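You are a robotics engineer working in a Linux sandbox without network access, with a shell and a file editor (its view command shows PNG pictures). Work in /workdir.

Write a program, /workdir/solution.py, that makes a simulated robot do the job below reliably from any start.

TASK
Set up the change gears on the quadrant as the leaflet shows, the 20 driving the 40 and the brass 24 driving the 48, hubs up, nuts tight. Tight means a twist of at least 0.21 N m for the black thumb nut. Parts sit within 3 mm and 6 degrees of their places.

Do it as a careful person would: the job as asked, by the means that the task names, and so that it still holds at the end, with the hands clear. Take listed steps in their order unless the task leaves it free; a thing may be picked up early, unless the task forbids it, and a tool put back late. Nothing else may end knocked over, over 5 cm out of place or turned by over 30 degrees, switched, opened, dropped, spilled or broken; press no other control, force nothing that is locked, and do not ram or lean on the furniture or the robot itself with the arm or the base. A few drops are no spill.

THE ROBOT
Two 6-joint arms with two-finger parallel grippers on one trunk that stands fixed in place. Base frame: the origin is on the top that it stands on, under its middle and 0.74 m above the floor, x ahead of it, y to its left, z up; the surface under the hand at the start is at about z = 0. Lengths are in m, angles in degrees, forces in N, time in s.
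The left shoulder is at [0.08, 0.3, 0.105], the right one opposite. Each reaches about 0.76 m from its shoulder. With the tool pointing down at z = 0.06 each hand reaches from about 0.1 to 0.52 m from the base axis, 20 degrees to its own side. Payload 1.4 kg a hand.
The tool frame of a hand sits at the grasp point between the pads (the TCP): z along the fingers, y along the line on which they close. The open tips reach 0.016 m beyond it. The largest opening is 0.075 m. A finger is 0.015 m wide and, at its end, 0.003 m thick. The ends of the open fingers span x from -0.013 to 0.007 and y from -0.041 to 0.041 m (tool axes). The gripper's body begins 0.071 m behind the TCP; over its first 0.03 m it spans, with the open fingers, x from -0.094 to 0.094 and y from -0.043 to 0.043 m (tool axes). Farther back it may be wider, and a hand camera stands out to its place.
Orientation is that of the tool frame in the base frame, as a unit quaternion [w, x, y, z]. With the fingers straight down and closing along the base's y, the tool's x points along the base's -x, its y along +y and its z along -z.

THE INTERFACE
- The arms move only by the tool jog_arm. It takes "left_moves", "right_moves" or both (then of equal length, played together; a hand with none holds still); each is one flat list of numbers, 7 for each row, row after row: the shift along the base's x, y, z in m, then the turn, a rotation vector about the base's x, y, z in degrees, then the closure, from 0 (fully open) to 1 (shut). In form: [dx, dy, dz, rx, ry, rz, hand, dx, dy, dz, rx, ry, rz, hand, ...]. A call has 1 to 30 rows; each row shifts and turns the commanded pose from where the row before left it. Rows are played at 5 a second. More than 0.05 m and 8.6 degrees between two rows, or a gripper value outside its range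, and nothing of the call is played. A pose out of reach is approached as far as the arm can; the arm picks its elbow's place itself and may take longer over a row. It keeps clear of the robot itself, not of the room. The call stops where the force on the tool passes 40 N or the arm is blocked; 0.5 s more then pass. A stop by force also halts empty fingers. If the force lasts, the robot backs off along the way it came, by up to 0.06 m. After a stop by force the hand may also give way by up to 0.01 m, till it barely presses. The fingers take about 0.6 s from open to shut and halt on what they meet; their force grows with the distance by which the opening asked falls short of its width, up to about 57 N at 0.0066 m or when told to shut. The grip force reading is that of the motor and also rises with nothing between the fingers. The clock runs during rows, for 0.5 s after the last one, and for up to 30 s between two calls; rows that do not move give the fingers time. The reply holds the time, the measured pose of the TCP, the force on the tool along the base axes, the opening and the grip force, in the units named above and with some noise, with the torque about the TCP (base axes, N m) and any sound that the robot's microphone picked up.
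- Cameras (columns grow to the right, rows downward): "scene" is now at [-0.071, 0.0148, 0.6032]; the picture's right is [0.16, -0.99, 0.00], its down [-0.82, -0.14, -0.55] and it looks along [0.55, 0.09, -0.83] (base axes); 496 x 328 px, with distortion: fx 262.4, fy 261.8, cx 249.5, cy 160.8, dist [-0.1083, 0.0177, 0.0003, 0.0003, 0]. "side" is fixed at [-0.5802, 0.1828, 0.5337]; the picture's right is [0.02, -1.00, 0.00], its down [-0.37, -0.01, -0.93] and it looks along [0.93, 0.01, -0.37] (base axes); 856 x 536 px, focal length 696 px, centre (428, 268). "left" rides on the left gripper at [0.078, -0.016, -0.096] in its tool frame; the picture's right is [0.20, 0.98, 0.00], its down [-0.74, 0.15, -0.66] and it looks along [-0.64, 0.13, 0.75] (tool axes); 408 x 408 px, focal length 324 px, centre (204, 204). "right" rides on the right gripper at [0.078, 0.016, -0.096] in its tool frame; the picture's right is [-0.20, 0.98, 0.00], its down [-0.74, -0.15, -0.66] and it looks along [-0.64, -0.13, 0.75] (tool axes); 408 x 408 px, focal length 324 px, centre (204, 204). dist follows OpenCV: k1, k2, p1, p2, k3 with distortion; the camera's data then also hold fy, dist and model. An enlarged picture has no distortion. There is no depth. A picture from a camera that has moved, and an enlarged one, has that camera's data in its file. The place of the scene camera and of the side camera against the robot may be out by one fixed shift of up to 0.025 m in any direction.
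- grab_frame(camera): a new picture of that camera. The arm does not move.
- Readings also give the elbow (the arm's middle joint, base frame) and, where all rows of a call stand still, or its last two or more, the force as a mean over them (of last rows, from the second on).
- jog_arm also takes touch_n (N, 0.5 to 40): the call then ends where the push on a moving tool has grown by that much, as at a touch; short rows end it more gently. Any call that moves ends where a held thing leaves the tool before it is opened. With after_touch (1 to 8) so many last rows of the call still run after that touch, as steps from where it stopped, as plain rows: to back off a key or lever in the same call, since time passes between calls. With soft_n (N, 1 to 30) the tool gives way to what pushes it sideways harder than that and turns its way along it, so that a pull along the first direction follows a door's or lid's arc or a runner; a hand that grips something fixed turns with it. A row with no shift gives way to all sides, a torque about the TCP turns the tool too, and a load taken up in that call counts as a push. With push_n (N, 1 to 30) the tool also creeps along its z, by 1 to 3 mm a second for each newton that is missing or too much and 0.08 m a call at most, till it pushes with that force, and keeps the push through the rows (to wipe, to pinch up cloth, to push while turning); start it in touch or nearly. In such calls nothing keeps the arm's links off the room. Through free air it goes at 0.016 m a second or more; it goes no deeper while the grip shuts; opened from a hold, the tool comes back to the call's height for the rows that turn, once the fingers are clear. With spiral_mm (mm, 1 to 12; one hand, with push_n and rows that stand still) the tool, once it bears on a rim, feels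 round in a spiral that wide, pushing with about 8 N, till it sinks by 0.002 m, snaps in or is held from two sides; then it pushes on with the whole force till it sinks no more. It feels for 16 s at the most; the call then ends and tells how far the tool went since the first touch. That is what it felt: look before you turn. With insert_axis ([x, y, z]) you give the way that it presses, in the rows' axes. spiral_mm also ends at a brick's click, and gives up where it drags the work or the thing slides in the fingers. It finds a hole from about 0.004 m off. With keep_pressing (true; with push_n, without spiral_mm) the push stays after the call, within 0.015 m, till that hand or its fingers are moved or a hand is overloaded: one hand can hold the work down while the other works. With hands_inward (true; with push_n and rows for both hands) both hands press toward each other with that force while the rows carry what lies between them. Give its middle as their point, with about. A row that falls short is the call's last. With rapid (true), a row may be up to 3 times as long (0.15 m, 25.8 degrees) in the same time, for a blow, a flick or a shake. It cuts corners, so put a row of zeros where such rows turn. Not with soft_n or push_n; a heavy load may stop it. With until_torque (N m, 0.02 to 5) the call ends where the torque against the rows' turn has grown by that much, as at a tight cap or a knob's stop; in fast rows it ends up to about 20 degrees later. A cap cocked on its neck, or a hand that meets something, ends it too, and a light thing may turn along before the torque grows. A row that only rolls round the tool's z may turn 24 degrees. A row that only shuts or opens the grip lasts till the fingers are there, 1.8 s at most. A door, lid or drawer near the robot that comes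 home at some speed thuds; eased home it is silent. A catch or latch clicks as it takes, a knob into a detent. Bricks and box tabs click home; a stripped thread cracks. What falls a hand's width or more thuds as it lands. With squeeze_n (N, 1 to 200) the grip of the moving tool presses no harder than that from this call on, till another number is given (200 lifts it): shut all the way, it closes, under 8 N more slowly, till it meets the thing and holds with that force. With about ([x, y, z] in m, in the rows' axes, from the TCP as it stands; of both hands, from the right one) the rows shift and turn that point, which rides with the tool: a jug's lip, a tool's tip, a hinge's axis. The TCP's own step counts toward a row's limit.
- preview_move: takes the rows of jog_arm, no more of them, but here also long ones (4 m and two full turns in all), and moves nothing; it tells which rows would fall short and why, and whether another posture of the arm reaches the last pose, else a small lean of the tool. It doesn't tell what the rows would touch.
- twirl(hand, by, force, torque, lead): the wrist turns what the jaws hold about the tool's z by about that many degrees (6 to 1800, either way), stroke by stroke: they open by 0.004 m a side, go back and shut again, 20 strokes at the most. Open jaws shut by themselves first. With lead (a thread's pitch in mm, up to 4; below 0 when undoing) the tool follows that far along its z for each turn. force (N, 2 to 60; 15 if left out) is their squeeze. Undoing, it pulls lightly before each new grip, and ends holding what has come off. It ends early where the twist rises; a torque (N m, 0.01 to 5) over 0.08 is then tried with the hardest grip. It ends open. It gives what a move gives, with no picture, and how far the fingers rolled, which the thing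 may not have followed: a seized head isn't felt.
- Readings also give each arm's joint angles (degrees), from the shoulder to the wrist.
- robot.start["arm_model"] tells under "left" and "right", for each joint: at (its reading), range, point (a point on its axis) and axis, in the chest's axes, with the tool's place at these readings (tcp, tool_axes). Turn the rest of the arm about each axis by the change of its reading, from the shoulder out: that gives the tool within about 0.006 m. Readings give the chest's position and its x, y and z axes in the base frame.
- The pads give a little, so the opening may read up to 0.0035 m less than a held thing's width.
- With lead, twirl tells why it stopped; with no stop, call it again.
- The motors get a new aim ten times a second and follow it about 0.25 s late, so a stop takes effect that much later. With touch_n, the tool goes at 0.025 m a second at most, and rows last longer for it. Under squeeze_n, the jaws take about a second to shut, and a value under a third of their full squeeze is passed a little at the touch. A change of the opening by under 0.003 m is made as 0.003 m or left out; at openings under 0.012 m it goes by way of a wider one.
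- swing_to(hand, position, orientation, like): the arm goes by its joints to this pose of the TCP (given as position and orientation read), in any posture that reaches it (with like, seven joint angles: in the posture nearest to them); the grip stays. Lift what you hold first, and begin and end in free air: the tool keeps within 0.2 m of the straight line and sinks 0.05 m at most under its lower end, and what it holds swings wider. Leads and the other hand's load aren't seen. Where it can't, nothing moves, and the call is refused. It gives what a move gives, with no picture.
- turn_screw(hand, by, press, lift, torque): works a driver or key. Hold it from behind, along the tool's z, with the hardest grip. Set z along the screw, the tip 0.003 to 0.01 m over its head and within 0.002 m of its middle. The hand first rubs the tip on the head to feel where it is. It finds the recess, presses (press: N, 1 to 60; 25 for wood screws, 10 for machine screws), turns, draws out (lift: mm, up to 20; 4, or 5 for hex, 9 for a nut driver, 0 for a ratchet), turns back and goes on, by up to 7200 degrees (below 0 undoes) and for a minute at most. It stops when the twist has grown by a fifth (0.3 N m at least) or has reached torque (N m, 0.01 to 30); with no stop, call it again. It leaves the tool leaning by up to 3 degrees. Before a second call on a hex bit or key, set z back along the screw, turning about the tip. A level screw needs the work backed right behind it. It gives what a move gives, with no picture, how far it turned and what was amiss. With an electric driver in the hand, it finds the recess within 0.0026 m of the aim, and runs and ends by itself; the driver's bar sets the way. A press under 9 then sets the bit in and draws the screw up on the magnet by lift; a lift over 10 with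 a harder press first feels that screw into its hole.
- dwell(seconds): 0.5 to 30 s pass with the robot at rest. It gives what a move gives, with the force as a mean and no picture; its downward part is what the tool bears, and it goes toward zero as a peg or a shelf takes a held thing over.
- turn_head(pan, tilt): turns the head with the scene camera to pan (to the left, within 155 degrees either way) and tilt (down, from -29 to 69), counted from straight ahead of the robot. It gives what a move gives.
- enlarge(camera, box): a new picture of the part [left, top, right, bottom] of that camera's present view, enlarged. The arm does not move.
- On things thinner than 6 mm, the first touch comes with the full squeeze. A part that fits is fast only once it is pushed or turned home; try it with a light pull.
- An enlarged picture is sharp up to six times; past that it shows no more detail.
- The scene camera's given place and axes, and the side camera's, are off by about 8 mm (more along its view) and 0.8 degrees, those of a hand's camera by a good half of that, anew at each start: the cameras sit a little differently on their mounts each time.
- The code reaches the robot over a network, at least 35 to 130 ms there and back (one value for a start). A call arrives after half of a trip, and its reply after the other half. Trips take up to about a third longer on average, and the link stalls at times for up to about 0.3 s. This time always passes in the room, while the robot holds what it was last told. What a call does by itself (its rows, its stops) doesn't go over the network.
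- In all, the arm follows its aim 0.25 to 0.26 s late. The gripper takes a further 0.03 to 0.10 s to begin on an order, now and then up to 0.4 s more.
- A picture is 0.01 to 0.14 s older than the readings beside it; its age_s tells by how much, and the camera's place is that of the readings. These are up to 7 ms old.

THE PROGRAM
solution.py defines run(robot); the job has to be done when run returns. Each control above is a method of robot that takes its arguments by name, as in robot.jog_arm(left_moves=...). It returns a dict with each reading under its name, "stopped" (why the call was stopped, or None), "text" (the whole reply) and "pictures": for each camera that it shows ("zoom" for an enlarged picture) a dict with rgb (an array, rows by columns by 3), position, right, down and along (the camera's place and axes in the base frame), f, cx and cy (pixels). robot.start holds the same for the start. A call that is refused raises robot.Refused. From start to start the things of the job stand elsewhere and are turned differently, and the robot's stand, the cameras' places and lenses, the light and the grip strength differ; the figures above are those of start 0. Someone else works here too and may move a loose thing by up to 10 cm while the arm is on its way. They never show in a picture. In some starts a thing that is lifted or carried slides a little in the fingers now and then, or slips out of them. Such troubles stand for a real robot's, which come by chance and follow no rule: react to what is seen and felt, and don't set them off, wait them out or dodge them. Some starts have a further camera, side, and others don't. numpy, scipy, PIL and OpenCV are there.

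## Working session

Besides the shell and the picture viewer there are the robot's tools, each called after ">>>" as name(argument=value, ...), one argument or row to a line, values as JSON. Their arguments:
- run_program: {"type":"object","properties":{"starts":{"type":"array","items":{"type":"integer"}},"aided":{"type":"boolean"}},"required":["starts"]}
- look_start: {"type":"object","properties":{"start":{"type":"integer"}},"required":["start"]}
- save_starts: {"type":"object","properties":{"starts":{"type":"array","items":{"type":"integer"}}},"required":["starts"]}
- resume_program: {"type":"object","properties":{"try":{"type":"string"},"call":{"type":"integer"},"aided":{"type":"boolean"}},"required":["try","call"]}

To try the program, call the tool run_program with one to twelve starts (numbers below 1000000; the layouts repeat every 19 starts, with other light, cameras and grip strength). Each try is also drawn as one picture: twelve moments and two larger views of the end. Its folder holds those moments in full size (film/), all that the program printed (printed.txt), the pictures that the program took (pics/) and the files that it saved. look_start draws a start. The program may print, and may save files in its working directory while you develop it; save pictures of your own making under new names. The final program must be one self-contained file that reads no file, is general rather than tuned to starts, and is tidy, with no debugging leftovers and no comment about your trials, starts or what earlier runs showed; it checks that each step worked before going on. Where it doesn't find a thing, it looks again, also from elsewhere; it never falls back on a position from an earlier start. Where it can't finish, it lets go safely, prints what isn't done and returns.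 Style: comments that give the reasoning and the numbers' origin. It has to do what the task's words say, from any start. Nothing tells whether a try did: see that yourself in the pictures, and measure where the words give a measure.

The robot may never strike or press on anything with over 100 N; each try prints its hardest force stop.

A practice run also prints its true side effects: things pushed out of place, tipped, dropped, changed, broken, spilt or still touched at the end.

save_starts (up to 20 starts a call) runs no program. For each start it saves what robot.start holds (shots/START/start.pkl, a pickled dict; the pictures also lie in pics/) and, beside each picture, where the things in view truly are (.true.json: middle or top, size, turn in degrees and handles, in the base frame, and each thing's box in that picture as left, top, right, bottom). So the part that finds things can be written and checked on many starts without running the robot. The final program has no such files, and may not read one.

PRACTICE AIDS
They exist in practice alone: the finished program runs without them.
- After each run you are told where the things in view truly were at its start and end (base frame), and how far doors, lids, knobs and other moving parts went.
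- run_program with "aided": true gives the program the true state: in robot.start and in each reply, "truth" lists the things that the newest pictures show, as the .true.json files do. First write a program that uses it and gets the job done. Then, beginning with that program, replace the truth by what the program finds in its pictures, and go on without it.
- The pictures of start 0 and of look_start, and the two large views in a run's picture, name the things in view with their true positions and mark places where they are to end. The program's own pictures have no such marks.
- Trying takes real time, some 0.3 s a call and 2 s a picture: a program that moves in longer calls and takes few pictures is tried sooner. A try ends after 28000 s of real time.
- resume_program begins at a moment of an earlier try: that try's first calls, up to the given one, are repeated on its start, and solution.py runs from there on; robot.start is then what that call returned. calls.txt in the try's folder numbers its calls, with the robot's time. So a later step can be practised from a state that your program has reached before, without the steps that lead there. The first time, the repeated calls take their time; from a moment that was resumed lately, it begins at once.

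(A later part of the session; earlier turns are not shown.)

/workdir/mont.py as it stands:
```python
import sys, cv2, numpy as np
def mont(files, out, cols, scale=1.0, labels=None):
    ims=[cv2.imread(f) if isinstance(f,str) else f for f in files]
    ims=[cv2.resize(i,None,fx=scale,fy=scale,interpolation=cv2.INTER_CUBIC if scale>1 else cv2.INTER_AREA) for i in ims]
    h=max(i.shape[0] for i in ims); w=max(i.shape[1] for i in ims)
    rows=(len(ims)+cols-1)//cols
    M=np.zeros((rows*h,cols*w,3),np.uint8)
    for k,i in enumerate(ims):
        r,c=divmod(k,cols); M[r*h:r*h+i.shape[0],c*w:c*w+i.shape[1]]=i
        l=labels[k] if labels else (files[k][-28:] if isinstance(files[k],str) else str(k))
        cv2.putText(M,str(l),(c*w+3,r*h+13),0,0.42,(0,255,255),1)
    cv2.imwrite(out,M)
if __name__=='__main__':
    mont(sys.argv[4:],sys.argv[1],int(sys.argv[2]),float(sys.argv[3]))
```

View /workdir/my/m1.png

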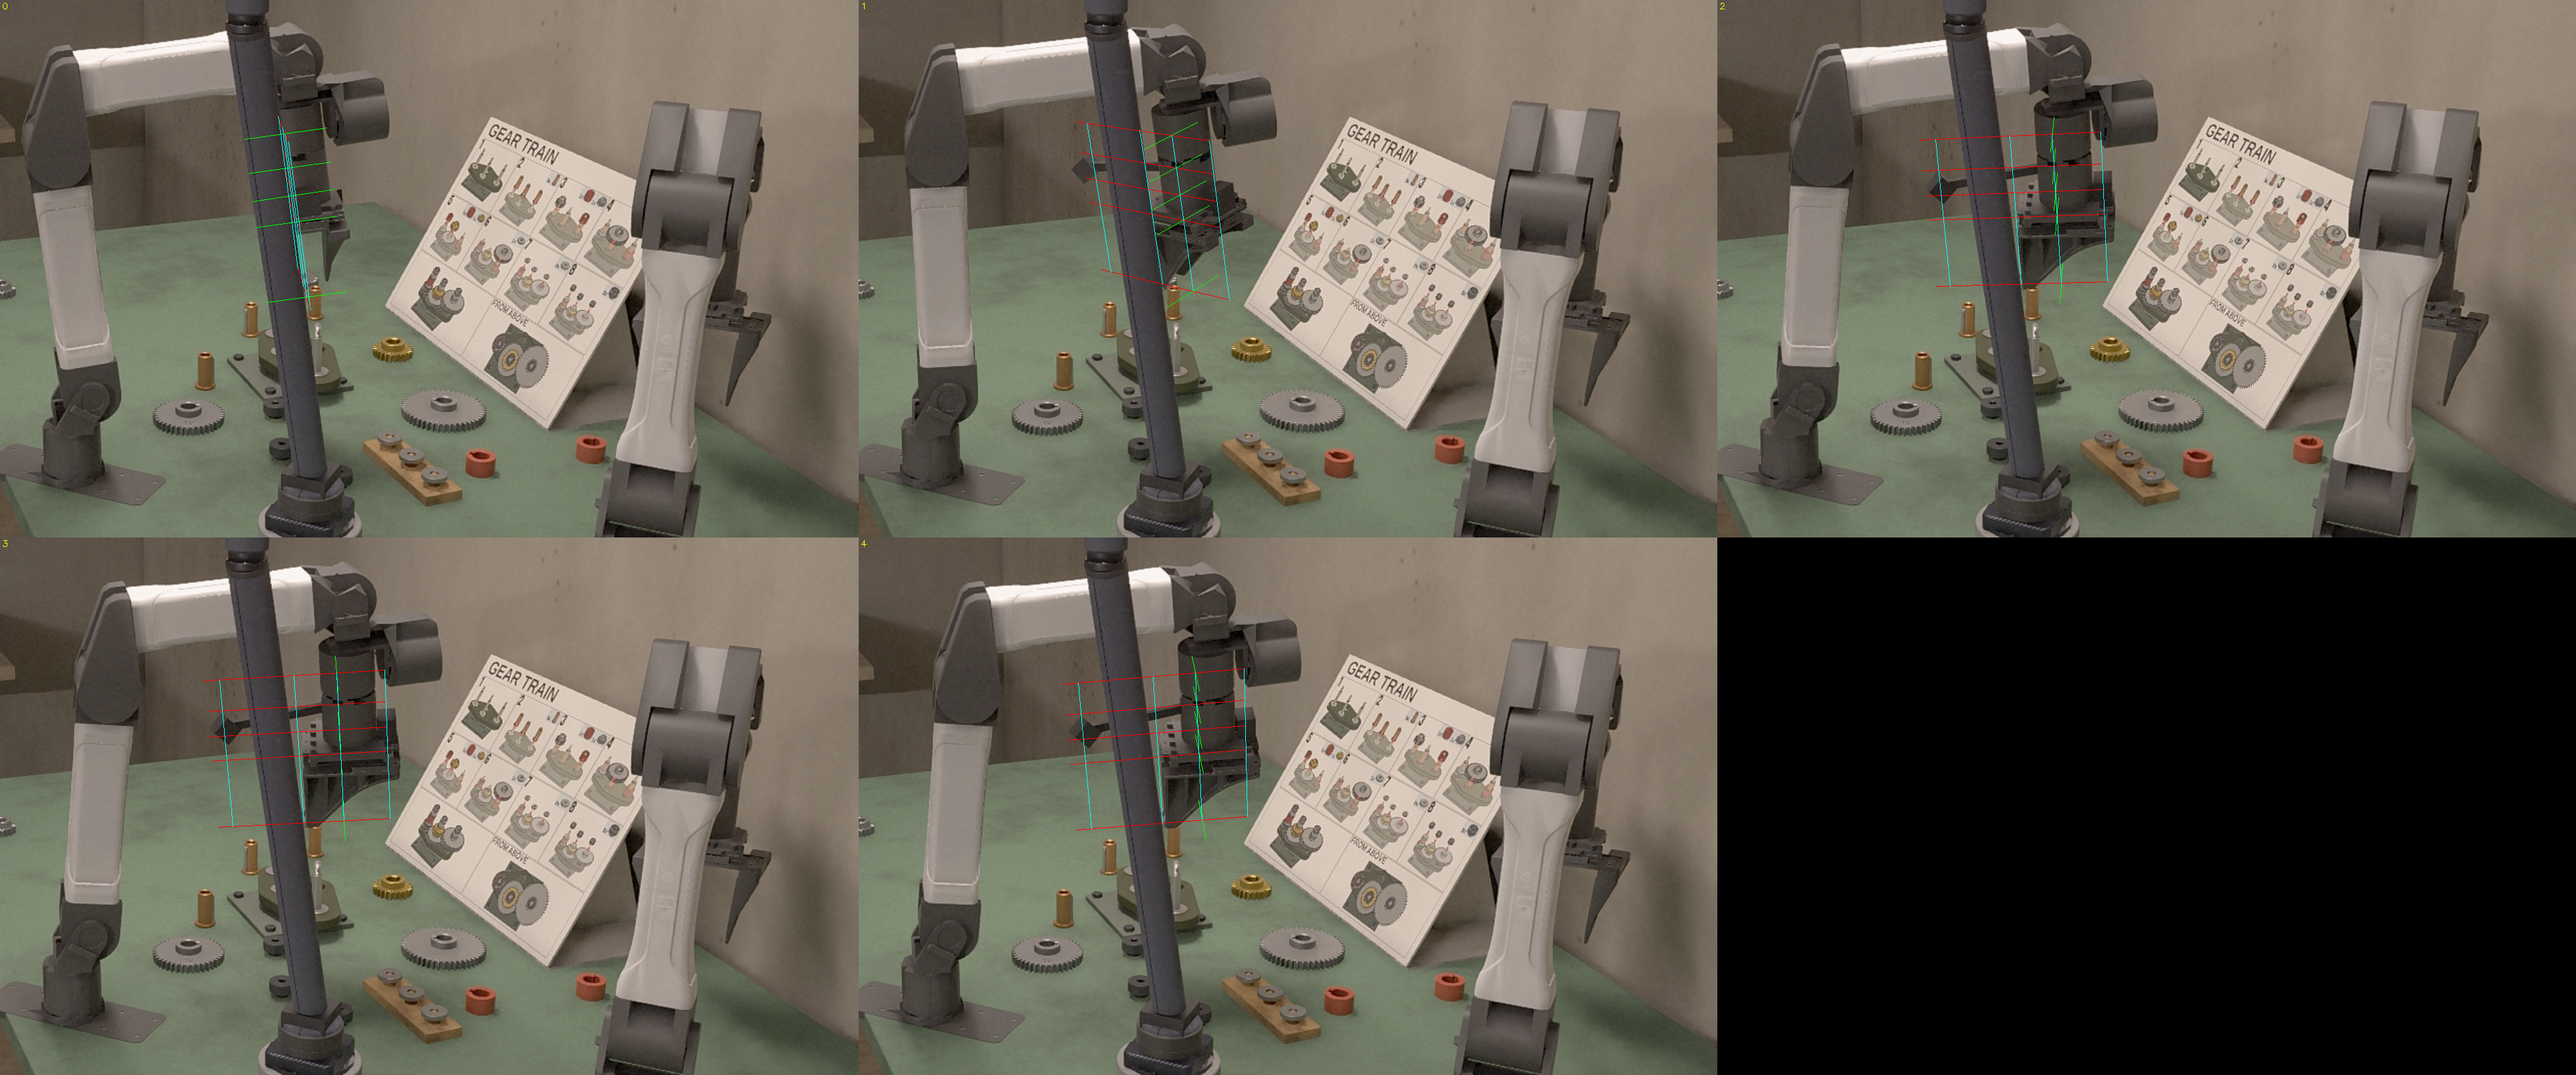

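```bash
cd /workdir; mkdir -p src; cat > src/a_geom.py <<'E'
import itertools

import cv2
import numpy as np
from scipy import ndimage
from scipy.optimize import least_squares
from scipy.spatial.transform import Rotation

DEG = np.pi / 180
UP = np.array([0.0, 0.0, 1.0])


class Trouble(Exception):
    """A step did not work and has to be tried afresh."""


# ---------------------------------------------------------------------------
# Poses: 4 x 4 matrices, lengths in mm, angles in radians
# ---------------------------------------------------------------------------

def rot(vector):
    return cv2.Rodrigues(np.array(vector, float))[0]


def rot_log(R):
    return Rotation.from_matrix(R).as_rotvec()


def pose(R=np.eye(3), p=(0, 0, 0)):
    T = np.eye(4)
    T[:3, :3], T[:3, 3] = R, p
    return T


def inv(T):
    return pose(T[:3, :3].T, -T[:3, :3].T @ T[:3, 3])


def upright(p, yaw=0.0):
    return pose(rot(yaw * UP), p)


def yaw_of(T):
    return np.arctan2(T[1, 0], T[0, 0])


def apply(T, points):
    return np.asarray(points, float) @ T[:3, :3].T + T[:3, 3]


def moved(T, shift=(0, 0, 0), turn=(0, 0, 0)):
    """T shifted, and turned about its own origin, both along the outer axes."""
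    return pose(rot(turn) @ T[:3, :3], T[:3, 3] + shift)


def offset(A, B):
    """The shift and the turn with which moved() takes A to B."""
    return np.r_[B[:3, 3] - A[:3, 3], rot_log(B[:3, :3] @ A[:3, :3].T)]


def wrap(angle, period=2 * np.pi):
    return (angle + period / 2) % period - period / 2


def hand_axes(yaw, pitch):
    """Tool axes with the fingers closing level, pointing down and by pitch towards yaw."""
    return rot(yaw * UP) @ rot([0, np.pi - pitch, 0])


# ---------------------------------------------------------------------------
# The arm's links, from robot.start["arm_model"] with all joints turned to zero
# ---------------------------------------------------------------------------

SHOULDER, UPPER_ARM, FOREARM, WRIST = 20.0, 264.0, np.array([-60.0, 0, 245.0]), 74.0
HAND = np.array([44.0, 0, 166.3])
FOREARM_BEND = np.arctan2(FOREARM[0], FOREARM[2])
# The robot's joint ranges, but the elbow stops short of straight, where the arm cannot be steered.
JOINT_LOW = np.radians([-145, -88, 24, -88, -88, -118])
JOINT_HIGH = np.radians([145, 118, 175, 88, 88, 118])


def links(q):
    """Elbow, forearm's end, the wrist's pose and the tool's pose, from the first joint."""
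    R = rot(q[0] * UP)
    shoulder = R[:, 0] * SHOULDER
    R = R @ rot([0, q[1], 0])
    elbow = shoulder + R[:, 2] * UPPER_ARM
    R = R @ rot([0, q[2], 0])
    end = elbow + R @ FOREARM
    R = R @ rot([0, q[3], 0])
    wrist = pose(R, end + R[:, 2] * WRIST)
    R = R @ rot([q[4], 0, 0]) @ rot(q[5] * UP)
    return elbow, end, wrist, pose(R, wrist[:3, 3] + R @ HAND)


def joints(T):
    """The inverse of links(). A pose out of reach gives a straight elbow."""
    wrist = T[:3, 3] - T[:3, :3] @ HAND
    heading = np.arctan2(wrist[1], wrist[0])
    M = rot(-heading * UP) @ T[:3, :3]
    pitch = np.arctan2(M[0, 2], M[2, 2]) % (2 * np.pi)
    out = np.hypot(wrist[0], wrist[1]) - SHOULDER - WRIST * np.sin(pitch)
    up = wrist[2] - WRIST * np.cos(pitch)
    a, b = UPPER_ARM, np.linalg.norm(FOREARM)
    bend = np.arccos(np.clip((out ** 2 + up ** 2 - a * a - b * b) / (2 * a * b), -1, 1))
    shoulder = np.arctan2(out, up) - np.arctan2(b * np.sin(bend), a + b * np.cos(bend))
    elbow = bend - FOREARM_BEND
    return np.array([heading, shoulder, elbow, pitch - shoulder - elbow,
                     -np.arcsin(np.clip(M[1, 2], -1, 1)), np.arctan2(M[1, 0], M[1, 1])])


def joint_margin(q):
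    return min((q - JOINT_LOW).min(), (JOINT_HIGH - q).min())


E
cat > exp3.py <<'E'
import pickle
def rd(r,side):
    w,x,y,z=r[side+'_orientation']; T=pose(Rotation.from_quat([x,y,z,w]).as_matrix(),1000*np.array(r[side+'_position'])-[60,300 if side=='left' else -300,105.1]); return T
def run(robot):
    S={'r':robot.start}; log=[]
    def rows(qs):
        Ts=[links(q)[3] for q in qs]; return [float(v) for A,B in zip(Ts,Ts[1:]) for v in (*(offset(A,B)*[.001,.001,.001,1/DEG,1/DEG,1/DEG]),0)]
    def go(side,q1,n=20):
        q0=joints(rd(S['r'],side)); t=np.linspace(0,1,n); t=t*t*(3-2*t)
        S['r']=robot.jog_arm(**{side+'_moves':rows([q0+(q1-q0)*k for k in t])})
        if S['r']['stopped']: print(S['r']['stopped'])
    for side,sg in(('left',1),('right',-1)):
        T=rd(S['r'],side); a=np.arctan2(T[1,3],T[0,3])
        go(side,joints(pose(hand_axes(a,20*DEG),[260*np.cos(a),260*np.sin(a),110])),12)
        a=sg*85*DEG; go(side,joints(pose(hand_axes(a,20*DEG),[260*np.cos(a),260*np.sin(a),110])),24)
    robot.turn_head(pan=12,tilt=57)
    P=[robot.grab_frame(camera='scene')['pictures']['scene']]; tr={}
    h,w=P[0]['rgb'].shape[:2]
    boxes=[[0,0,w,h]]+[[int(x),int(y),int(x+w*.29),int(y+h*.29)] for y in np.linspace(0,h*.71,4) for x in np.linspace(0,w*.71,4)]
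    for b in boxes:
        r=robot.enlarge(camera='scene',box=b); P.append(r['pictures']['zoom'])
        for t in r.get('truth',[]): tr[(t['name'],tuple(t['centre']))]=t
    a=60*DEG; go('left',joints(pose(hand_axes(a,20*DEG),[260*np.cos(a),260*np.sin(a),110])),12)
    q=joints(pose(hand_axes(50*DEG,15*DEG),[370*np.cos(a),370*np.sin(a),30])); go('left',q); go('left',q,3)
    if robot.start['head pan, tilt'][0]%1<0.35:
      q=joints(rd(S['r'],'left')); c=q.copy()
      for j in range(6):
        for d in [.25]*6+[-.25]*10+[.25]*6:
            c2=c.copy(); c2[j]+=d*DEG*(1 if j<3 else 2); S['r']=robot.jog_arm(left_moves=rows([c,c2])); c=c2
            log.append((j,c-q,joints(rd(S['r'],'left'))-q,S['r']['left_ft_force']))
    pickle.dump((P,list(tr.values()),log),open('head.pkl','wb'))
E
cat src/a_geom.py exp3.py > solution.py; python3 -c "
from solution import *
st,log=pickle.load(open('runs/007_start6/log.pkl','rb'))
for l in log[3:6]:
  for s in ('left','right'): T=rd(l['r'],s); q=joints(T); print((q/DEG).round(1),l['r'][s+'_joint angles'],offset(T,links(q)[3]).round(4).max())
for s in range(19): print(pickle.load(open(f'shots/{s}/start.pkl','rb'))['head pan, tilt'],end='')
"
```

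```text
[  1.9  42.8  54.   81.8 -12.8 -84.1] [-2.0, 42.8, 0.0, 53.9, 81.9, 102.7, 84.1] -0.0
[  0.4   5.  100.1  76.   -0.5   0.3] [0.5, 5.0, 0.0, 100.1, 76.1, 89.5, 0.4] -0.0
[ 2.4 43.6 50.3 76.7  4.1 25.2] [-2.5, 43.5, 0.0, 50.5, 76.6, 85.8, -25.3] 0.0
[  0.4   5.  100.1  76.   -0.5   0.3] [0.5, 5.0, 0.0, 100.1, 76.1, 89.5, 0.4] -0.0
[20.8 22.  89.2 52.8 38.9 65.8] [-20.9, 22.1, 0.0, 89.1, 52.9, 50.9, -65.9] -0.0
[  0.4   5.  100.1  76.   -0.5   0.3] [0.5, 5.0, 0.0, 100.1, 76.1, 89.5, 0.4] -0.0
[9.5, 56.4][17.5, 63.3][7.8, 61.4][3.5, 56.9][13.0, 60.3][18.4, 55.2][16.7, 56.9][18.3, 55.6][21.0, 56.0][18.7, 59.6][5.9, 57.3][2.1, 51.9][17.6, 55.6][10.8, 60.4][20.1, 49.2][25.8, 57.3][9.5, 54.0][0.5, 57.9][19.0, 54.1]
```

>>> run_program(
  starts=[0,1,2,3,4,5,6,7,8,9],
  aided=true,
)

```text
start 0: the program ran to its end; ended at 26 s after 26 calls; force stops 0; side effects: none; picture: runs/008_start0/film.png
truly, at the start (base frame, m): keyed bush middle [0.324, 0.422, 0.022], turned -97.0 degrees; gear washer middle [0.242, -0.023, 0.023], turned -142.0 degrees; keyed bush middle [0.4, 0.309, 0.022], turned 38.0 degrees; gear washer middle [0.204, -0.053, 0.023], turned -142.0 degrees; keyed bush middle [0.333, 0.273, 0.022], turned 61.0 degrees; gear washer middle [0.167, -0.083, 0.023], turned -142.0 degrees; twenty tooth gear middle [0.574, 0.445, 0.01], turned 73.0 degrees; forty tooth gear middle [0.496, 0.365, 0.01], turned 119.0 degrees; twenty-four tooth gear middle [0.517, 0.132, 0.01], turned 42.0 degrees; forty-eight tooth gear middle [0.325, -0.085, 0.01], turned -126.0 degrees; red gear spacer middle [0.179, -0.182, 0.01], turned -141.0 degrees; red gear spacer middle [0.449, 0.045, 0.01], turned -76.0 degrees; black thumb nut middle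 [0.287, 0.034, 0.009], turned 21.0 degrees; black thumb nut middle [0.395, -0.002, 0.009], turned -144.0 degrees; black thumb nut middle [0.252, -0.162, 0.009], turned 41.0 degrees; peg strip middle [0.204, -0.053, 0.012], turned -142.0 degrees
truly, at the end (base frame, m): keyed bush middle [0.324, 0.422, 0.022], turned -97.0 degrees; gear washer middle [0.242, -0.023, 0.023], turned -142.0 degrees; keyed bush middle [0.4, 0.309, 0.022], turned 38.0 degrees; gear washer middle [0.204, -0.053, 0.023], turned -142.0 degrees; keyed bush middle [0.333, 0.273, 0.022], turned 61.0 degrees; gear washer middle [0.167, -0.083, 0.023], turned -142.0 degrees; twenty tooth gear middle [0.574, 0.445, 0.01], turned 73.0 degrees; forty tooth gear middle [0.496, 0.365, 0.01], turned 119.0 degrees; twenty-four tooth gear middle [0.517, 0.132, 0.01], turned 42.0 degrees; forty-eight tooth gear middle [0.325, -0.085, 0.01], turned -126.0 degrees; red gear spacer middle [0.179, -0.182, 0.01], turned -141.0 degrees; red gear spacer middle [0.449, 0.045, 0.01], turned -76.0 degrees; black thumb nut middle [0.287, 0.034, 0.009], turned 21.0 degrees; black thumb nut middle [0.395, -0.002, 0.009], turned -144.0 degrees; black thumb nut middle [0.252, -0.162, 0.009], turned 41.0 degrees

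start 1: the program ran to its end; ended at 27 s after 26 calls; force stops 0; side effects: none; picture: runs/008_start1/film.png
truly, at the start (base frame, m): keyed bush middle [0.464, 0.361, 0.022], turned 36.0 degrees; gear washer middle [0.176, -0.021, 0.023], turned -155.0 degrees; keyed bush middle [0.592, 0.196, 0.022], turned -151.0 degrees; gear washer middle [0.132, -0.041, 0.023], turned -155.0 degrees; keyed bush middle [0.344, 0.297, 0.022], turned 163.0 degrees; gear washer middle [0.089, -0.062, 0.023], turned -155.0 degrees; twenty tooth gear middle [0.467, 0.547, 0.01], turned -133.0 degrees; forty tooth gear middle [0.497, 0.239, 0.01], turned -114.0 degrees; twenty-four tooth gear middle [0.432, 0.049, 0.01], turned 173.0 degrees; forty-eight tooth gear middle [0.281, -0.114, 0.01], turned -136.0 degrees; red gear spacer middle [0.365, -0.012, 0.01], turned 121.0 degrees; red gear spacer middle [0.074, 0.07, 0.01], turned -148.0 degrees; black thumb nut middle [0.021, -0.146, 0.009], turned 103.0 degrees; black thumb nut middle [0.16, -0.223, 0.009], turned -152.0 degrees; black thumb nut middle [0.417, 0.18, 0.009], turned -168.0 degrees; thirty-two tooth gear middle [0.651, 0.24, 0.01], turned -132.0 degrees
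truly, at the end (base frame, m): keyed bush middle [0.464, 0.361, 0.022], turned 36.0 degrees; gear washer middle [0.176, -0.021, 0.023], turned -155.0 degrees; keyed bush middle [0.592, 0.196, 0.022], turned -151.0 degrees; gear washer middle [0.132, -0.041, 0.023], turned -155.0 degrees; keyed bush middle [0.344, 0.297, 0.022], turned 163.0 degrees; gear washer middle [0.089, -0.062, 0.023], turned -155.0 degrees; twenty tooth gear middle [0.467, 0.547, 0.01], turned -133.0 degrees; forty tooth gear middle [0.497, 0.239, 0.01], turned -114.0 degrees; twenty-four tooth gear middle [0.432, 0.049, 0.01], turned 173.0 degrees; forty-eight tooth gear middle [0.281, -0.114, 0.01], turned -136.0 degrees; red gear spacer middle [0.365, -0.012, 0.01], turned 121.0 degrees; red gear spacer middle [0.074, 0.07, 0.01], turned -148.0 degrees; black thumb nut middle [0.021, -0.146, 0.009], turned 103.0 degrees; black thumb nut middle [0.16, -0.223, 0.009], turned -152.0 degrees; black thumb nut middle [0.417, 0.18, 0.009], turned -168.0 degrees

start 2: the program ran to its end; ended at 25 s after 26 calls; force stops 0; side effects: none; picture: runs/008_start2/film.png
truly, at the start (base frame, m): keyed bush middle [0.518, 0.07, 0.022], turned 59.0 degrees; gear washer middle [0.226, 0.031, 0.023], turned -146.0 degrees; keyed bush middle [0.279, 0.346, 0.022], turned -106.0 degrees; gear washer middle [0.186, 0.004, 0.023], turned -146.0 degrees; keyed bush middle [0.638, 0.286, 0.022], turned 131.0 degrees; gear washer middle [0.147, -0.023, 0.023], turned -146.0 degrees; twenty tooth gear middle [0.423, 0.552, 0.01], turned -47.0 degrees; forty tooth gear middle [0.722, 0.495, 0.01], turned 146.0 degrees; twenty-four tooth gear middle [0.545, 0.218, 0.01], turned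 -79.0 degrees; forty-eight tooth gear middle [0.359, -0.038, 0.01], turned -126.0 degrees; red gear spacer middle [0.317, -0.278, 0.01], turned -42.0 degrees; red gear spacer middle [0.127, -0.123, 0.01], turned 39.0 degrees; black thumb nut middle [0.302, 0.234, 0.009], turned 106.0 degrees; black thumb nut middle [0.222, 0.203, 0.009], turned -29.0 degrees; black thumb nut middle [0.221, -0.109, 0.009], turned -59.0 degrees; thirty-two tooth gear middle [0.721, 0.311, 0.01], turned -132.0 degrees
truly, at the end (base frame, m): keyed bush middle [0.518, 0.07, 0.022], turned 59.0 degrees; gear washer middle [0.226, 0.031, 0.023], turned -146.0 degrees; keyed bush middle [0.279, 0.346, 0.022], turned -106.0 degrees; gear washer middle [0.186, 0.004, 0.023], turned -146.0 degrees; keyed bush middle [0.638, 0.286, 0.022], turned 131.0 degrees; gear washer middle [0.147, -0.023, 0.023], turned -146.0 degrees; twenty tooth gear middle [0.423, 0.552, 0.01], turned -47.0 degrees; forty tooth gear middle [0.722, 0.495, 0.01], turned 146.0 degrees; twenty-four tooth gear middle [0.545, 0.218, 0.01], turned -79.0 degrees; forty-eight tooth gear middle [0.359, -0.038, 0.01], turned -126.0 degrees; red gear spacer middle [0.317, -0.278, 0.01], turned -42.0 degrees; red gear spacer middle [0.127, -0.123, 0.01], turned 39.0 degrees; black thumb nut middle [0.302, 0.234, 0.009], turned 106.0 degrees; black thumb nut middle [0.222, 0.203, 0.009], turned -29.0 degrees; black thumb nut middle [0.221, -0.109, 0.009], turned -59.0 degrees
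stopped in row 12 (right hand): the arm was blocked; the commanded pose is now the measured one

start 3: the program ran to its end; ended at 27 s after 26 calls; force stops 0; side effects: none; picture: runs/008_start3/film.png
truly, at the start (base frame, m): keyed bush middle [0.473, 0.496, 0.022], turned 160.0 degrees; gear washer middle [0.317, 0.069, 0.023], turned -138.0 degrees; keyed bush middle [0.459, 0.358, 0.022], turned 55.0 degrees; gear washer middle [0.281, 0.037, 0.023], turned -138.0 degrees; keyed bush middle [0.617, 0.23, 0.022], turned -178.0 degrees; gear washer middle [0.246, 0.005, 0.023], turned -138.0 degrees; twenty tooth gear middle [0.28, 0.388, 0.01], turned 43.0 degrees; forty tooth gear middle [0.667, 0.462, 0.01], turned -76.0 degrees; twenty-four tooth gear middle [0.534, 0.16, 0.01], turned 7.0 degrees; forty-eight tooth gear middle [0.345, -0.055, 0.01], turned -129.0 degrees; red gear spacer middle [0.278, 0.168, 0.01], turned -67.0 degrees; red gear spacer middle [0.253, -0.248, 0.01], turned -137.0 degrees; black thumb nut middle [0.332, 0.271, 0.009], turned -129.0 degrees; black thumb nut middle [0.082, -0.042, 0.009], turned 137.0 degrees; black thumb nut middle [0.151, 0.17, 0.009], turned 10.0 degrees; peg strip middle [0.281, 0.037, 0.012], turned -138.0 degrees
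truly, at the end (base frame, m): keyed bush middle [0.473, 0.496, 0.022], turned 160.0 degrees; gear washer middle [0.317, 0.069, 0.023], turned -138.0 degrees; keyed bush middle [0.459, 0.358, 0.022], turned 55.0 degrees; gear washer middle [0.281, 0.037, 0.023], turned -138.0 degrees; keyed bush middle [0.617, 0.23, 0.022], turned -178.0 degrees; gear washer middle [0.246, 0.005, 0.023], turned -138.0 degrees; twenty tooth gear middle [0.28, 0.388, 0.01], turned 43.0 degrees; forty tooth gear middle [0.667, 0.462, 0.01], turned -76.0 degrees; twenty-four tooth gear middle [0.534, 0.16, 0.01], turned 7.0 degrees; forty-eight tooth gear middle [0.345, -0.055, 0.01], turned -129.0 degrees; red gear spacer middle [0.278, 0.168, 0.01], turned -67.0 degrees; red gear spacer middle [0.253, -0.248, 0.01], turned -137.0 degrees; black thumb nut middle [0.332, 0.271, 0.009], turned -129.0 degrees; black thumb nut middle [0.082, -0.042, 0.009], turned 137.0 degrees; black thumb nut middle [0.151, 0.17, 0.009], turned 10.0 degrees

start 4: the program crashed; ended at 0 s after 1 calls; force stops 0; side effects: none; picture: runs/008_start4/film.png
truly, at the start (base frame, m): keyed bush middle [0.468, 0.292, 0.022], turned -71.0 degrees; gear washer middle [0.19, 0.038, 0.023], turned -146.0 degrees; keyed bush middle [0.577, 0.525, 0.022], turned -73.0 degrees; gear washer middle [0.151, 0.011, 0.023], turned -146.0 degrees; keyed bush middle [0.444, 0.513, 0.022], turned -32.0 degrees; gear washer middle [0.111, -0.016, 0.023], turned -146.0 degrees; twenty tooth gear middle [0.519, 0.335, 0.01], turned -23.0 degrees; forty tooth gear middle [0.692, 0.46, 0.01], turned -30.0 degrees; twenty-four tooth gear middle [0.58, 0.41, 0.01], turned -153.0 degrees; forty-eight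 tooth gear middle [0.319, -0.069, 0.01], turned 130.0 degrees; red gear spacer middle [0.242, 0.12, 0.01], turned -105.0 degrees; red gear spacer middle [0.316, -0.27, 0.01], turned -8.0 degrees; black thumb nut middle [0.258, 0.192, 0.009], turned -83.0 degrees; black thumb nut middle [0.5, 0.092, 0.009], turned -110.0 degrees; black thumb nut middle [0.236, -0.12, 0.009], turned -90.0 degrees; peg strip middle [0.151, 0.011, 0.012], turned -146.0 degrees
truly, at the end (base frame, m): keyed bush middle [0.468, 0.292, 0.022], turned -71.0 degrees; gear washer middle [0.19, 0.038, 0.023], turned -146.0 degrees; keyed bush middle [0.577, 0.525, 0.022], turned -73.0 degrees; gear washer middle [0.151, 0.011, 0.023], turned -146.0 degrees; keyed bush middle [0.444, 0.513, 0.022], turned -32.0 degrees; gear washer middle [0.111, -0.016, 0.023], turned -146.0 degrees; twenty tooth gear middle [0.519, 0.335, 0.01], turned -23.0 degrees; forty tooth gear middle [0.692, 0.46, 0.01], turned -30.0 degrees; twenty-four tooth gear middle [0.58, 0.41, 0.01], turned -153.0 degrees; forty-eight tooth gear middle [0.319, -0.069, 0.01], turned 130.0 degrees; red gear spacer middle [0.242, 0.12, 0.01], turned -105.0 degrees; red gear spacer middle [0.316, -0.27, 0.01], turned -8.0 degrees; black thumb nut middle [0.258, 0.192, 0.009], turned -83.0 degrees; black thumb nut middle [0.5, 0.092, 0.009], turned -110.0 degrees; black thumb nut middle [0.236, -0.12, 0.009], turned -90.0 degrees; peg strip middle [0.151, 0.011, 0.012], turned -146.0 degrees
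Traceback (most recent call last):
  File "solution.py", line 129, in run
    go(side,joints(pose(hand_axes(a,20*DEG),[260*np.cos(a),260*np.sin(a),110])),12)
    ~~^^^^^^^^^^^^^^^^^^^^^^^^^^^^^^^^^^^^^^^^^^^^^^^^^^^^^^^^^^^^^^^^^^^^^^^^^^^^^
  File "solution.py", line 125, in go
    S['r']=robot.jog_arm(**{side+'_moves':rows([q0+(q1-q0)*k for k in t])})
           ~~~~~~~~~~~~~^^^^^^^^^^^^^^^^^^^^^^^^^^^^^^^^^^^^^^^^^^^^^^^^^^^
Refused: row 5 steps farther than a row can; nothing moved

start 5: the program ran to its end; ended at 26 s after 26 calls; force stops 0; side effects: none; picture: runs/008_start5/film.png
truly, at the start (base frame, m): keyed bush middle [0.574, 0.496, 0.022], turned -69.0 degrees; gear washer middle [0.204, 0.03, 0.023], turned -118.0 degrees; keyed bush middle [0.429, 0.379, 0.022], turned -16.0 degrees; gear washer middle [0.182, -0.012, 0.023], turned -118.0 degrees; keyed bush middle [0.532, 0.167, 0.022], turned 120.0 degrees; gear washer middle [0.16, -0.055, 0.023], turned -118.0 degrees; twenty tooth gear middle [0.215, 0.13, 0.01], turned 52.0 degrees; forty tooth gear middle [0.585, 0.333, 0.01], turned 49.0 degrees; twenty-four tooth gear middle [0.489, 0.06, 0.01], turned -74.0 degrees; forty-eight tooth gear middle [0.378, -0.028, 0.01], turned 148.0 degrees; red gear spacer middle [0.221, -0.168, 0.01], turned 136.0 degrees; red gear spacer middle [0.298, -0.139, 0.01], turned -92.0 degrees; black thumb nut middle [0.553, 0.24, 0.009], turned 39.0 degrees; black thumb nut middle [0.324, 0.093, 0.009], turned 29.0 degrees; black thumb nut middle [0.225, 0.299, 0.009], turned -164.0 degrees; peg strip middle [0.182, -0.012, 0.012], turned -118.0 degrees
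truly, at the end (base frame, m): keyed bush middle [0.574, 0.496, 0.022], turned -69.0 degrees; gear washer middle [0.204, 0.03, 0.023], turned -118.0 degrees; keyed bush middle [0.429, 0.379, 0.022], turned -16.0 degrees; gear washer middle [0.182, -0.012, 0.023], turned -118.0 degrees; keyed bush middle [0.532, 0.167, 0.022], turned 120.0 degrees; gear washer middle [0.16, -0.055, 0.023], turned -118.0 degrees; twenty tooth gear middle [0.215, 0.13, 0.01], turned 52.0 degrees; forty tooth gear middle [0.585, 0.333, 0.01], turned 49.0 degrees; twenty-four tooth gear middle [0.489, 0.06, 0.01], turned -74.0 degrees; forty-eight tooth gear middle [0.378, -0.028, 0.01], turned 148.0 degrees; red gear spacer middle [0.221, -0.168, 0.01], turned 136.0 degrees; red gear spacer middle [0.298, -0.139, 0.01], turned -92.0 degrees; black thumb nut middle [0.553, 0.24, 0.009], turned 39.0 degrees; black thumb nut middle [0.324, 0.093, 0.009], turned 29.0 degrees; black thumb nut middle [0.225, 0.299, 0.009], turned -164.0 degrees

start 6: the program ran to its end; ended at 24 s after 26 calls; force stops 0; side effects: none; picture: runs/008_start6/film.png
truly, at the start (base frame, m): keyed bush middle [0.33, 0.271, 0.022], turned -42.0 degrees; gear washer middle [0.25, 0.004, 0.023], turned -132.0 degrees; keyed bush middle [0.511, 0.29, 0.022], turned 158.0 degrees; gear washer middle [0.218, -0.031, 0.023], turned -132.0 degrees; keyed bush middle [0.607, 0.235, 0.022], turned 24.0 degrees; gear washer middle [0.186, -0.067, 0.023], turned -132.0 degrees; twenty tooth gear middle [0.441, 0.599, 0.01], turned -154.0 degrees; forty tooth gear middle [0.234, 0.246, 0.01], turned -65.0 degrees; twenty-four tooth gear middle [0.526, 0.094, 0.01], turned -32.0 degrees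; forty-eight tooth gear middle [0.379, -0.019, 0.01], turned 115.0 degrees; red gear spacer middle [0.343, -0.199, 0.01], turned -23.0 degrees; red gear spacer middle [0.257, -0.097, 0.01], turned 84.0 degrees; black thumb nut middle [0.16, 0.029, 0.009], turned -13.0 degrees; black thumb nut middle [0.195, 0.111, 0.009], turned -5.0 degrees; black thumb nut middle [0.289, 0.159, 0.009], turned -113.0 degrees; peg strip middle [0.218, -0.031, 0.012], turned -132.0 degrees
truly, at the end (base frame, m): keyed bush middle [0.33, 0.271, 0.022], turned -42.0 degrees; gear washer middle [0.25, 0.004, 0.023], turned -132.0 degrees; keyed bush middle [0.511, 0.29, 0.022], turned 158.0 degrees; gear washer middle [0.218, -0.031, 0.023], turned -132.0 degrees; keyed bush middle [0.607, 0.235, 0.022], turned 24.0 degrees; gear washer middle [0.186, -0.067, 0.023], turned -132.0 degrees; twenty tooth gear middle [0.441, 0.599, 0.01], turned -154.0 degrees; forty tooth gear middle [0.234, 0.246, 0.01], turned -65.0 degrees; twenty-four tooth gear middle [0.526, 0.094, 0.01], turned -32.0 degrees; forty-eight tooth gear middle [0.379, -0.019, 0.01], turned 115.0 degrees; red gear spacer middle [0.343, -0.199, 0.01], turned -23.0 degrees; red gear spacer middle [0.257, -0.097, 0.01], turned 84.0 degrees; black thumb nut middle [0.16, 0.029, 0.009], turned -13.0 degrees; black thumb nut middle [0.195, 0.111, 0.009], turned -5.0 degrees; black thumb nut middle [0.289, 0.159, 0.009], turned -113.0 degrees
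stopped in row 13 (right hand): the arm was blocked; the commanded pose is now the measured one

start 7: the program ran to its end; ended at 133 s after 158 calls; force stops 0; side effects: none; picture: runs/008_start7/film.png
truly, at the start (base frame, m): keyed bush middle [0.552, 0.3, 0.022], turned 102.0 degrees; gear washer middle [0.22, 0.095, 0.023], turned -116.0 degrees; keyed bush middle [0.377, 0.324, 0.022], turned -86.0 degrees; gear washer middle [0.199, 0.051, 0.023], turned -116.0 degrees; keyed bush middle [0.456, 0.36, 0.022], turned 82.0 degrees; gear washer middle [0.178, 0.008, 0.023], turned -116.0 degrees; twenty tooth gear middle [0.49, 0.108, 0.01], turned -84.0 degrees; forty tooth gear middle [0.583, 0.409, 0.01], turned -37.0 degrees; twenty-four tooth gear middle [0.359, 0.49, 0.01], turned 125.0 degrees; forty-eight tooth gear middle [0.376, -0.026, 0.01], turned -119.0 degrees; red gear spacer middle [0.295, 0.031, 0.01], turned 46.0 degrees; red gear spacer middle [0.154, -0.1, 0.01], turned -146.0 degrees; black thumb nut middle [0.291, 0.251, 0.009], turned 17.0 degrees; black thumb nut middle [0.197, -0.261, 0.009], turned -94.0 degrees; black thumb nut middle [0.283, -0.18, 0.009], turned -77.0 degrees; peg strip middle [0.199, 0.051, 0.012], turned -116.0 degrees
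truly, at the end (base frame, m): keyed bush middle [0.552, 0.3, 0.022], turned 102.0 degrees; gear washer middle [0.22, 0.095, 0.023], turned -116.0 degrees; keyed bush middle [0.377, 0.324, 0.022], turned -86.0 degrees; gear washer middle [0.199, 0.051, 0.023], turned -116.0 degrees; keyed bush middle [0.456, 0.36, 0.022], turned 82.0 degrees; gear washer middle [0.178, 0.008, 0.023], turned -116.0 degrees; twenty tooth gear middle [0.49, 0.108, 0.01], turned -84.0 degrees; forty tooth gear middle [0.583, 0.409, 0.01], turned -37.0 degrees; twenty-four tooth gear middle [0.359, 0.49, 0.01], turned 125.0 degrees; forty-eight tooth gear middle [0.376, -0.026, 0.01], turned -119.0 degrees; red gear spacer middle [0.295, 0.031, 0.01], turned 46.0 degrees; red gear spacer middle [0.154, -0.1, 0.01], turned -146.0 degrees; black thumb nut middle [0.291, 0.251, 0.009], turned 17.0 degrees; black thumb nut middle [0.197, -0.261, 0.009], turned -94.0 degrees; black thumb nut middle [0.283, -0.18, 0.009], turned -77.0 degrees

start 8: the program ran to its end; ended at 129 s after 158 calls; force stops 0; side effects: none; picture: runs/008_start8/film.png
truly, at the start (base frame, m): keyed bush middle [0.352, 0.537, 0.022], turned -125.0 degrees; gear washer middle [0.313, -0.059, 0.023], turned -163.0 degrees; keyed bush middle [0.462, 0.319, 0.022], turned -95.0 degrees; gear washer middle [0.268, -0.074, 0.023], turned -163.0 degrees; keyed bush middle [0.652, 0.481, 0.022], turned -92.0 degrees; gear washer middle [0.222, -0.088, 0.023], turned -163.0 degrees; twenty tooth gear middle [0.693, 0.424, 0.01], turned 30.0 degrees; forty tooth gear middle [0.328, 0.419, 0.01], turned 17.0 degrees; twenty-four tooth gear middle [0.554, 0.224, 0.01], turned 59.0 degrees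; forty-eight tooth gear middle [0.391, 0.035, 0.01], turned 31.0 degrees; red gear spacer middle [0.127, -0.088, 0.01], turned -163.0 degrees; red gear spacer middle [0.333, -0.145, 0.01], turned 83.0 degrees; black thumb nut middle [0.223, 0.134, 0.009], turned -126.0 degrees; black thumb nut middle [0.165, 0.163, 0.009], turned -171.0 degrees; black thumb nut middle [0.108, -0.154, 0.009], turned -148.0 degrees; peg strip middle [0.268, -0.074, 0.012], turned -163.0 degrees
truly, at the end (base frame, m): keyed bush middle [0.352, 0.537, 0.022], turned -125.0 degrees; gear washer middle [0.313, -0.059, 0.023], turned -163.0 degrees; keyed bush middle [0.462, 0.319, 0.022], turned -95.0 degrees; gear washer middle [0.268, -0.074, 0.023], turned -163.0 degrees; keyed bush middle [0.652, 0.481, 0.022], turned -92.0 degrees; gear washer middle [0.222, -0.088, 0.023], turned -163.0 degrees; twenty tooth gear middle [0.693, 0.424, 0.01], turned 30.0 degrees; forty tooth gear middle [0.328, 0.419, 0.01], turned 17.0 degrees; twenty-four tooth gear middle [0.554, 0.224, 0.01], turned 59.0 degrees; forty-eight tooth gear middle [0.391, 0.035, 0.01], turned 31.0 degrees; red gear spacer middle [0.127, -0.088, 0.01], turned -163.0 degrees; red gear spacer middle [0.333, -0.145, 0.01], turned 83.0 degrees; black thumb nut middle [0.223, 0.134, 0.009], turned -126.0 degrees; black thumb nut middle [0.165, 0.163, 0.009], turned -171.0 degrees; black thumb nut middle [0.108, -0.154, 0.009], turned -148.0 degrees

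start 9: the program ran to its end; ended at 23 s after 26 calls; force stops 0; side effects: none; picture: runs/008_start9/film.png
truly, at the start (base frame, m): keyed bush middle [0.402, 0.192, 0.022], turned 120.0 degrees; gear washer middle [0.13, 0.142, 0.023], turned -150.0 degrees; keyed bush middle [0.569, 0.51, 0.022], turned 8.0 degrees; gear washer middle [0.089, 0.117, 0.023], turned -150.0 degrees; keyed bush middle [0.416, 0.368, 0.022], turned 108.0 degrees; gear washer middle [0.048, 0.093, 0.023], turned -150.0 degrees; twenty tooth gear middle [0.235, 0.198, 0.01], turned -152.0 degrees; forty tooth gear middle [0.5, 0.316, 0.01], turned 95.0 degrees; twenty-four tooth gear middle [0.362, 0.452, 0.01], turned -75.0 degrees; forty-eight tooth gear middle [0.276, 0.02, 0.01], turned -128.0 degrees; red gear spacer middle [0.102, -0.131, 0.01], turned -73.0 degrees; red gear spacer middle [0.128, -0.07, 0.01], turned -119.0 degrees; black thumb nut middle [0.337, 0.363, 0.01], turned 100.0 degrees; black thumb nut middle [0.204, 0.283, 0.009], turned 168.0 degrees; black thumb nut middle [0.185, 0.06, 0.009], turned 160.0 degrees; gear leaflet middle [0.581, 0.07, 0.133], turned -135.0 degrees
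truly, at the end (base frame, m): keyed bush middle [0.402, 0.192, 0.022], turned 120.0 degrees; gear washer middle [0.13, 0.142, 0.023], turned -150.0 degrees; keyed bush middle [0.569, 0.51, 0.022], turned 8.0 degrees; gear washer middle [0.089, 0.117, 0.023], turned -150.0 degrees; keyed bush middle [0.416, 0.368, 0.022], turned 108.0 degrees; gear washer middle [0.048, 0.093, 0.023], turned -150.0 degrees; twenty tooth gear middle [0.235, 0.198, 0.01], turned -152.0 degrees; forty tooth gear middle [0.5, 0.316, 0.01], turned 95.0 degrees; twenty-four tooth gear middle [0.362, 0.452, 0.01], turned -75.0 degrees; forty-eight tooth gear middle [0.276, 0.02, 0.01], turned -128.0 degrees; red gear spacer middle [0.102, -0.131, 0.01], turned -73.0 degrees; red gear spacer middle [0.128, -0.07, 0.01], turned -119.0 degrees; black thumb nut middle [0.337, 0.363, 0.01], turned 100.0 degrees; black thumb nut middle [0.204, 0.283, 0.009], turned 168.0 degrees; black thumb nut middle [0.185, 0.06, 0.009], turned 160.0 degrees
stopped in row 9 (right hand): the arm was blocked; the commanded pose is now the measured one
```

```bash
cd /workdir; ls runs/008_start6 runs/008_start6/film; cat runs/008_start6/calls.txt | cut -c1-200 | head -8; python3 -c "
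import pickle,glob
from mont import mont
ims=[pickle.load(open(f'runs/008_start{s}/head.pkl','rb'))[0][1]['rgb'][:,:,::-1].copy() for s in (0,1,2,3,5,6,7,8,9)]
print([i.shape for i in ims]); mont(ims,'my/m1.png',3,1.2)
"
```

```text
runs/008_start6:
calls.txt
film
film.png
head.pkl
pics
printed.txt
solution.py

runs/008_start6/film:
00_0s.png
01_0s.png
02_8s.png
03_8s.png
04_14s.png
05_14s.png
06_15s.png
07_15s.png
08_23s.png
09_23s.png
10_24s.png
11_24s.png
1 2.8 s jog_arm
2 7.9 s jog_arm
3 10.7 s jog_arm
4 13.7 s jog_arm
5 14.8 s turn_head
6 14.8 s grab_frame
7 14.9 s enlarge
8 14.9 s enlarge
[(324, 496, 3), (324, 496, 3), (324, 496, 3), (324, 496, 3), (324, 496, 3), (324, 496, 3), (324, 496, 3), (324, 496, 3), (324, 496, 3)]
```

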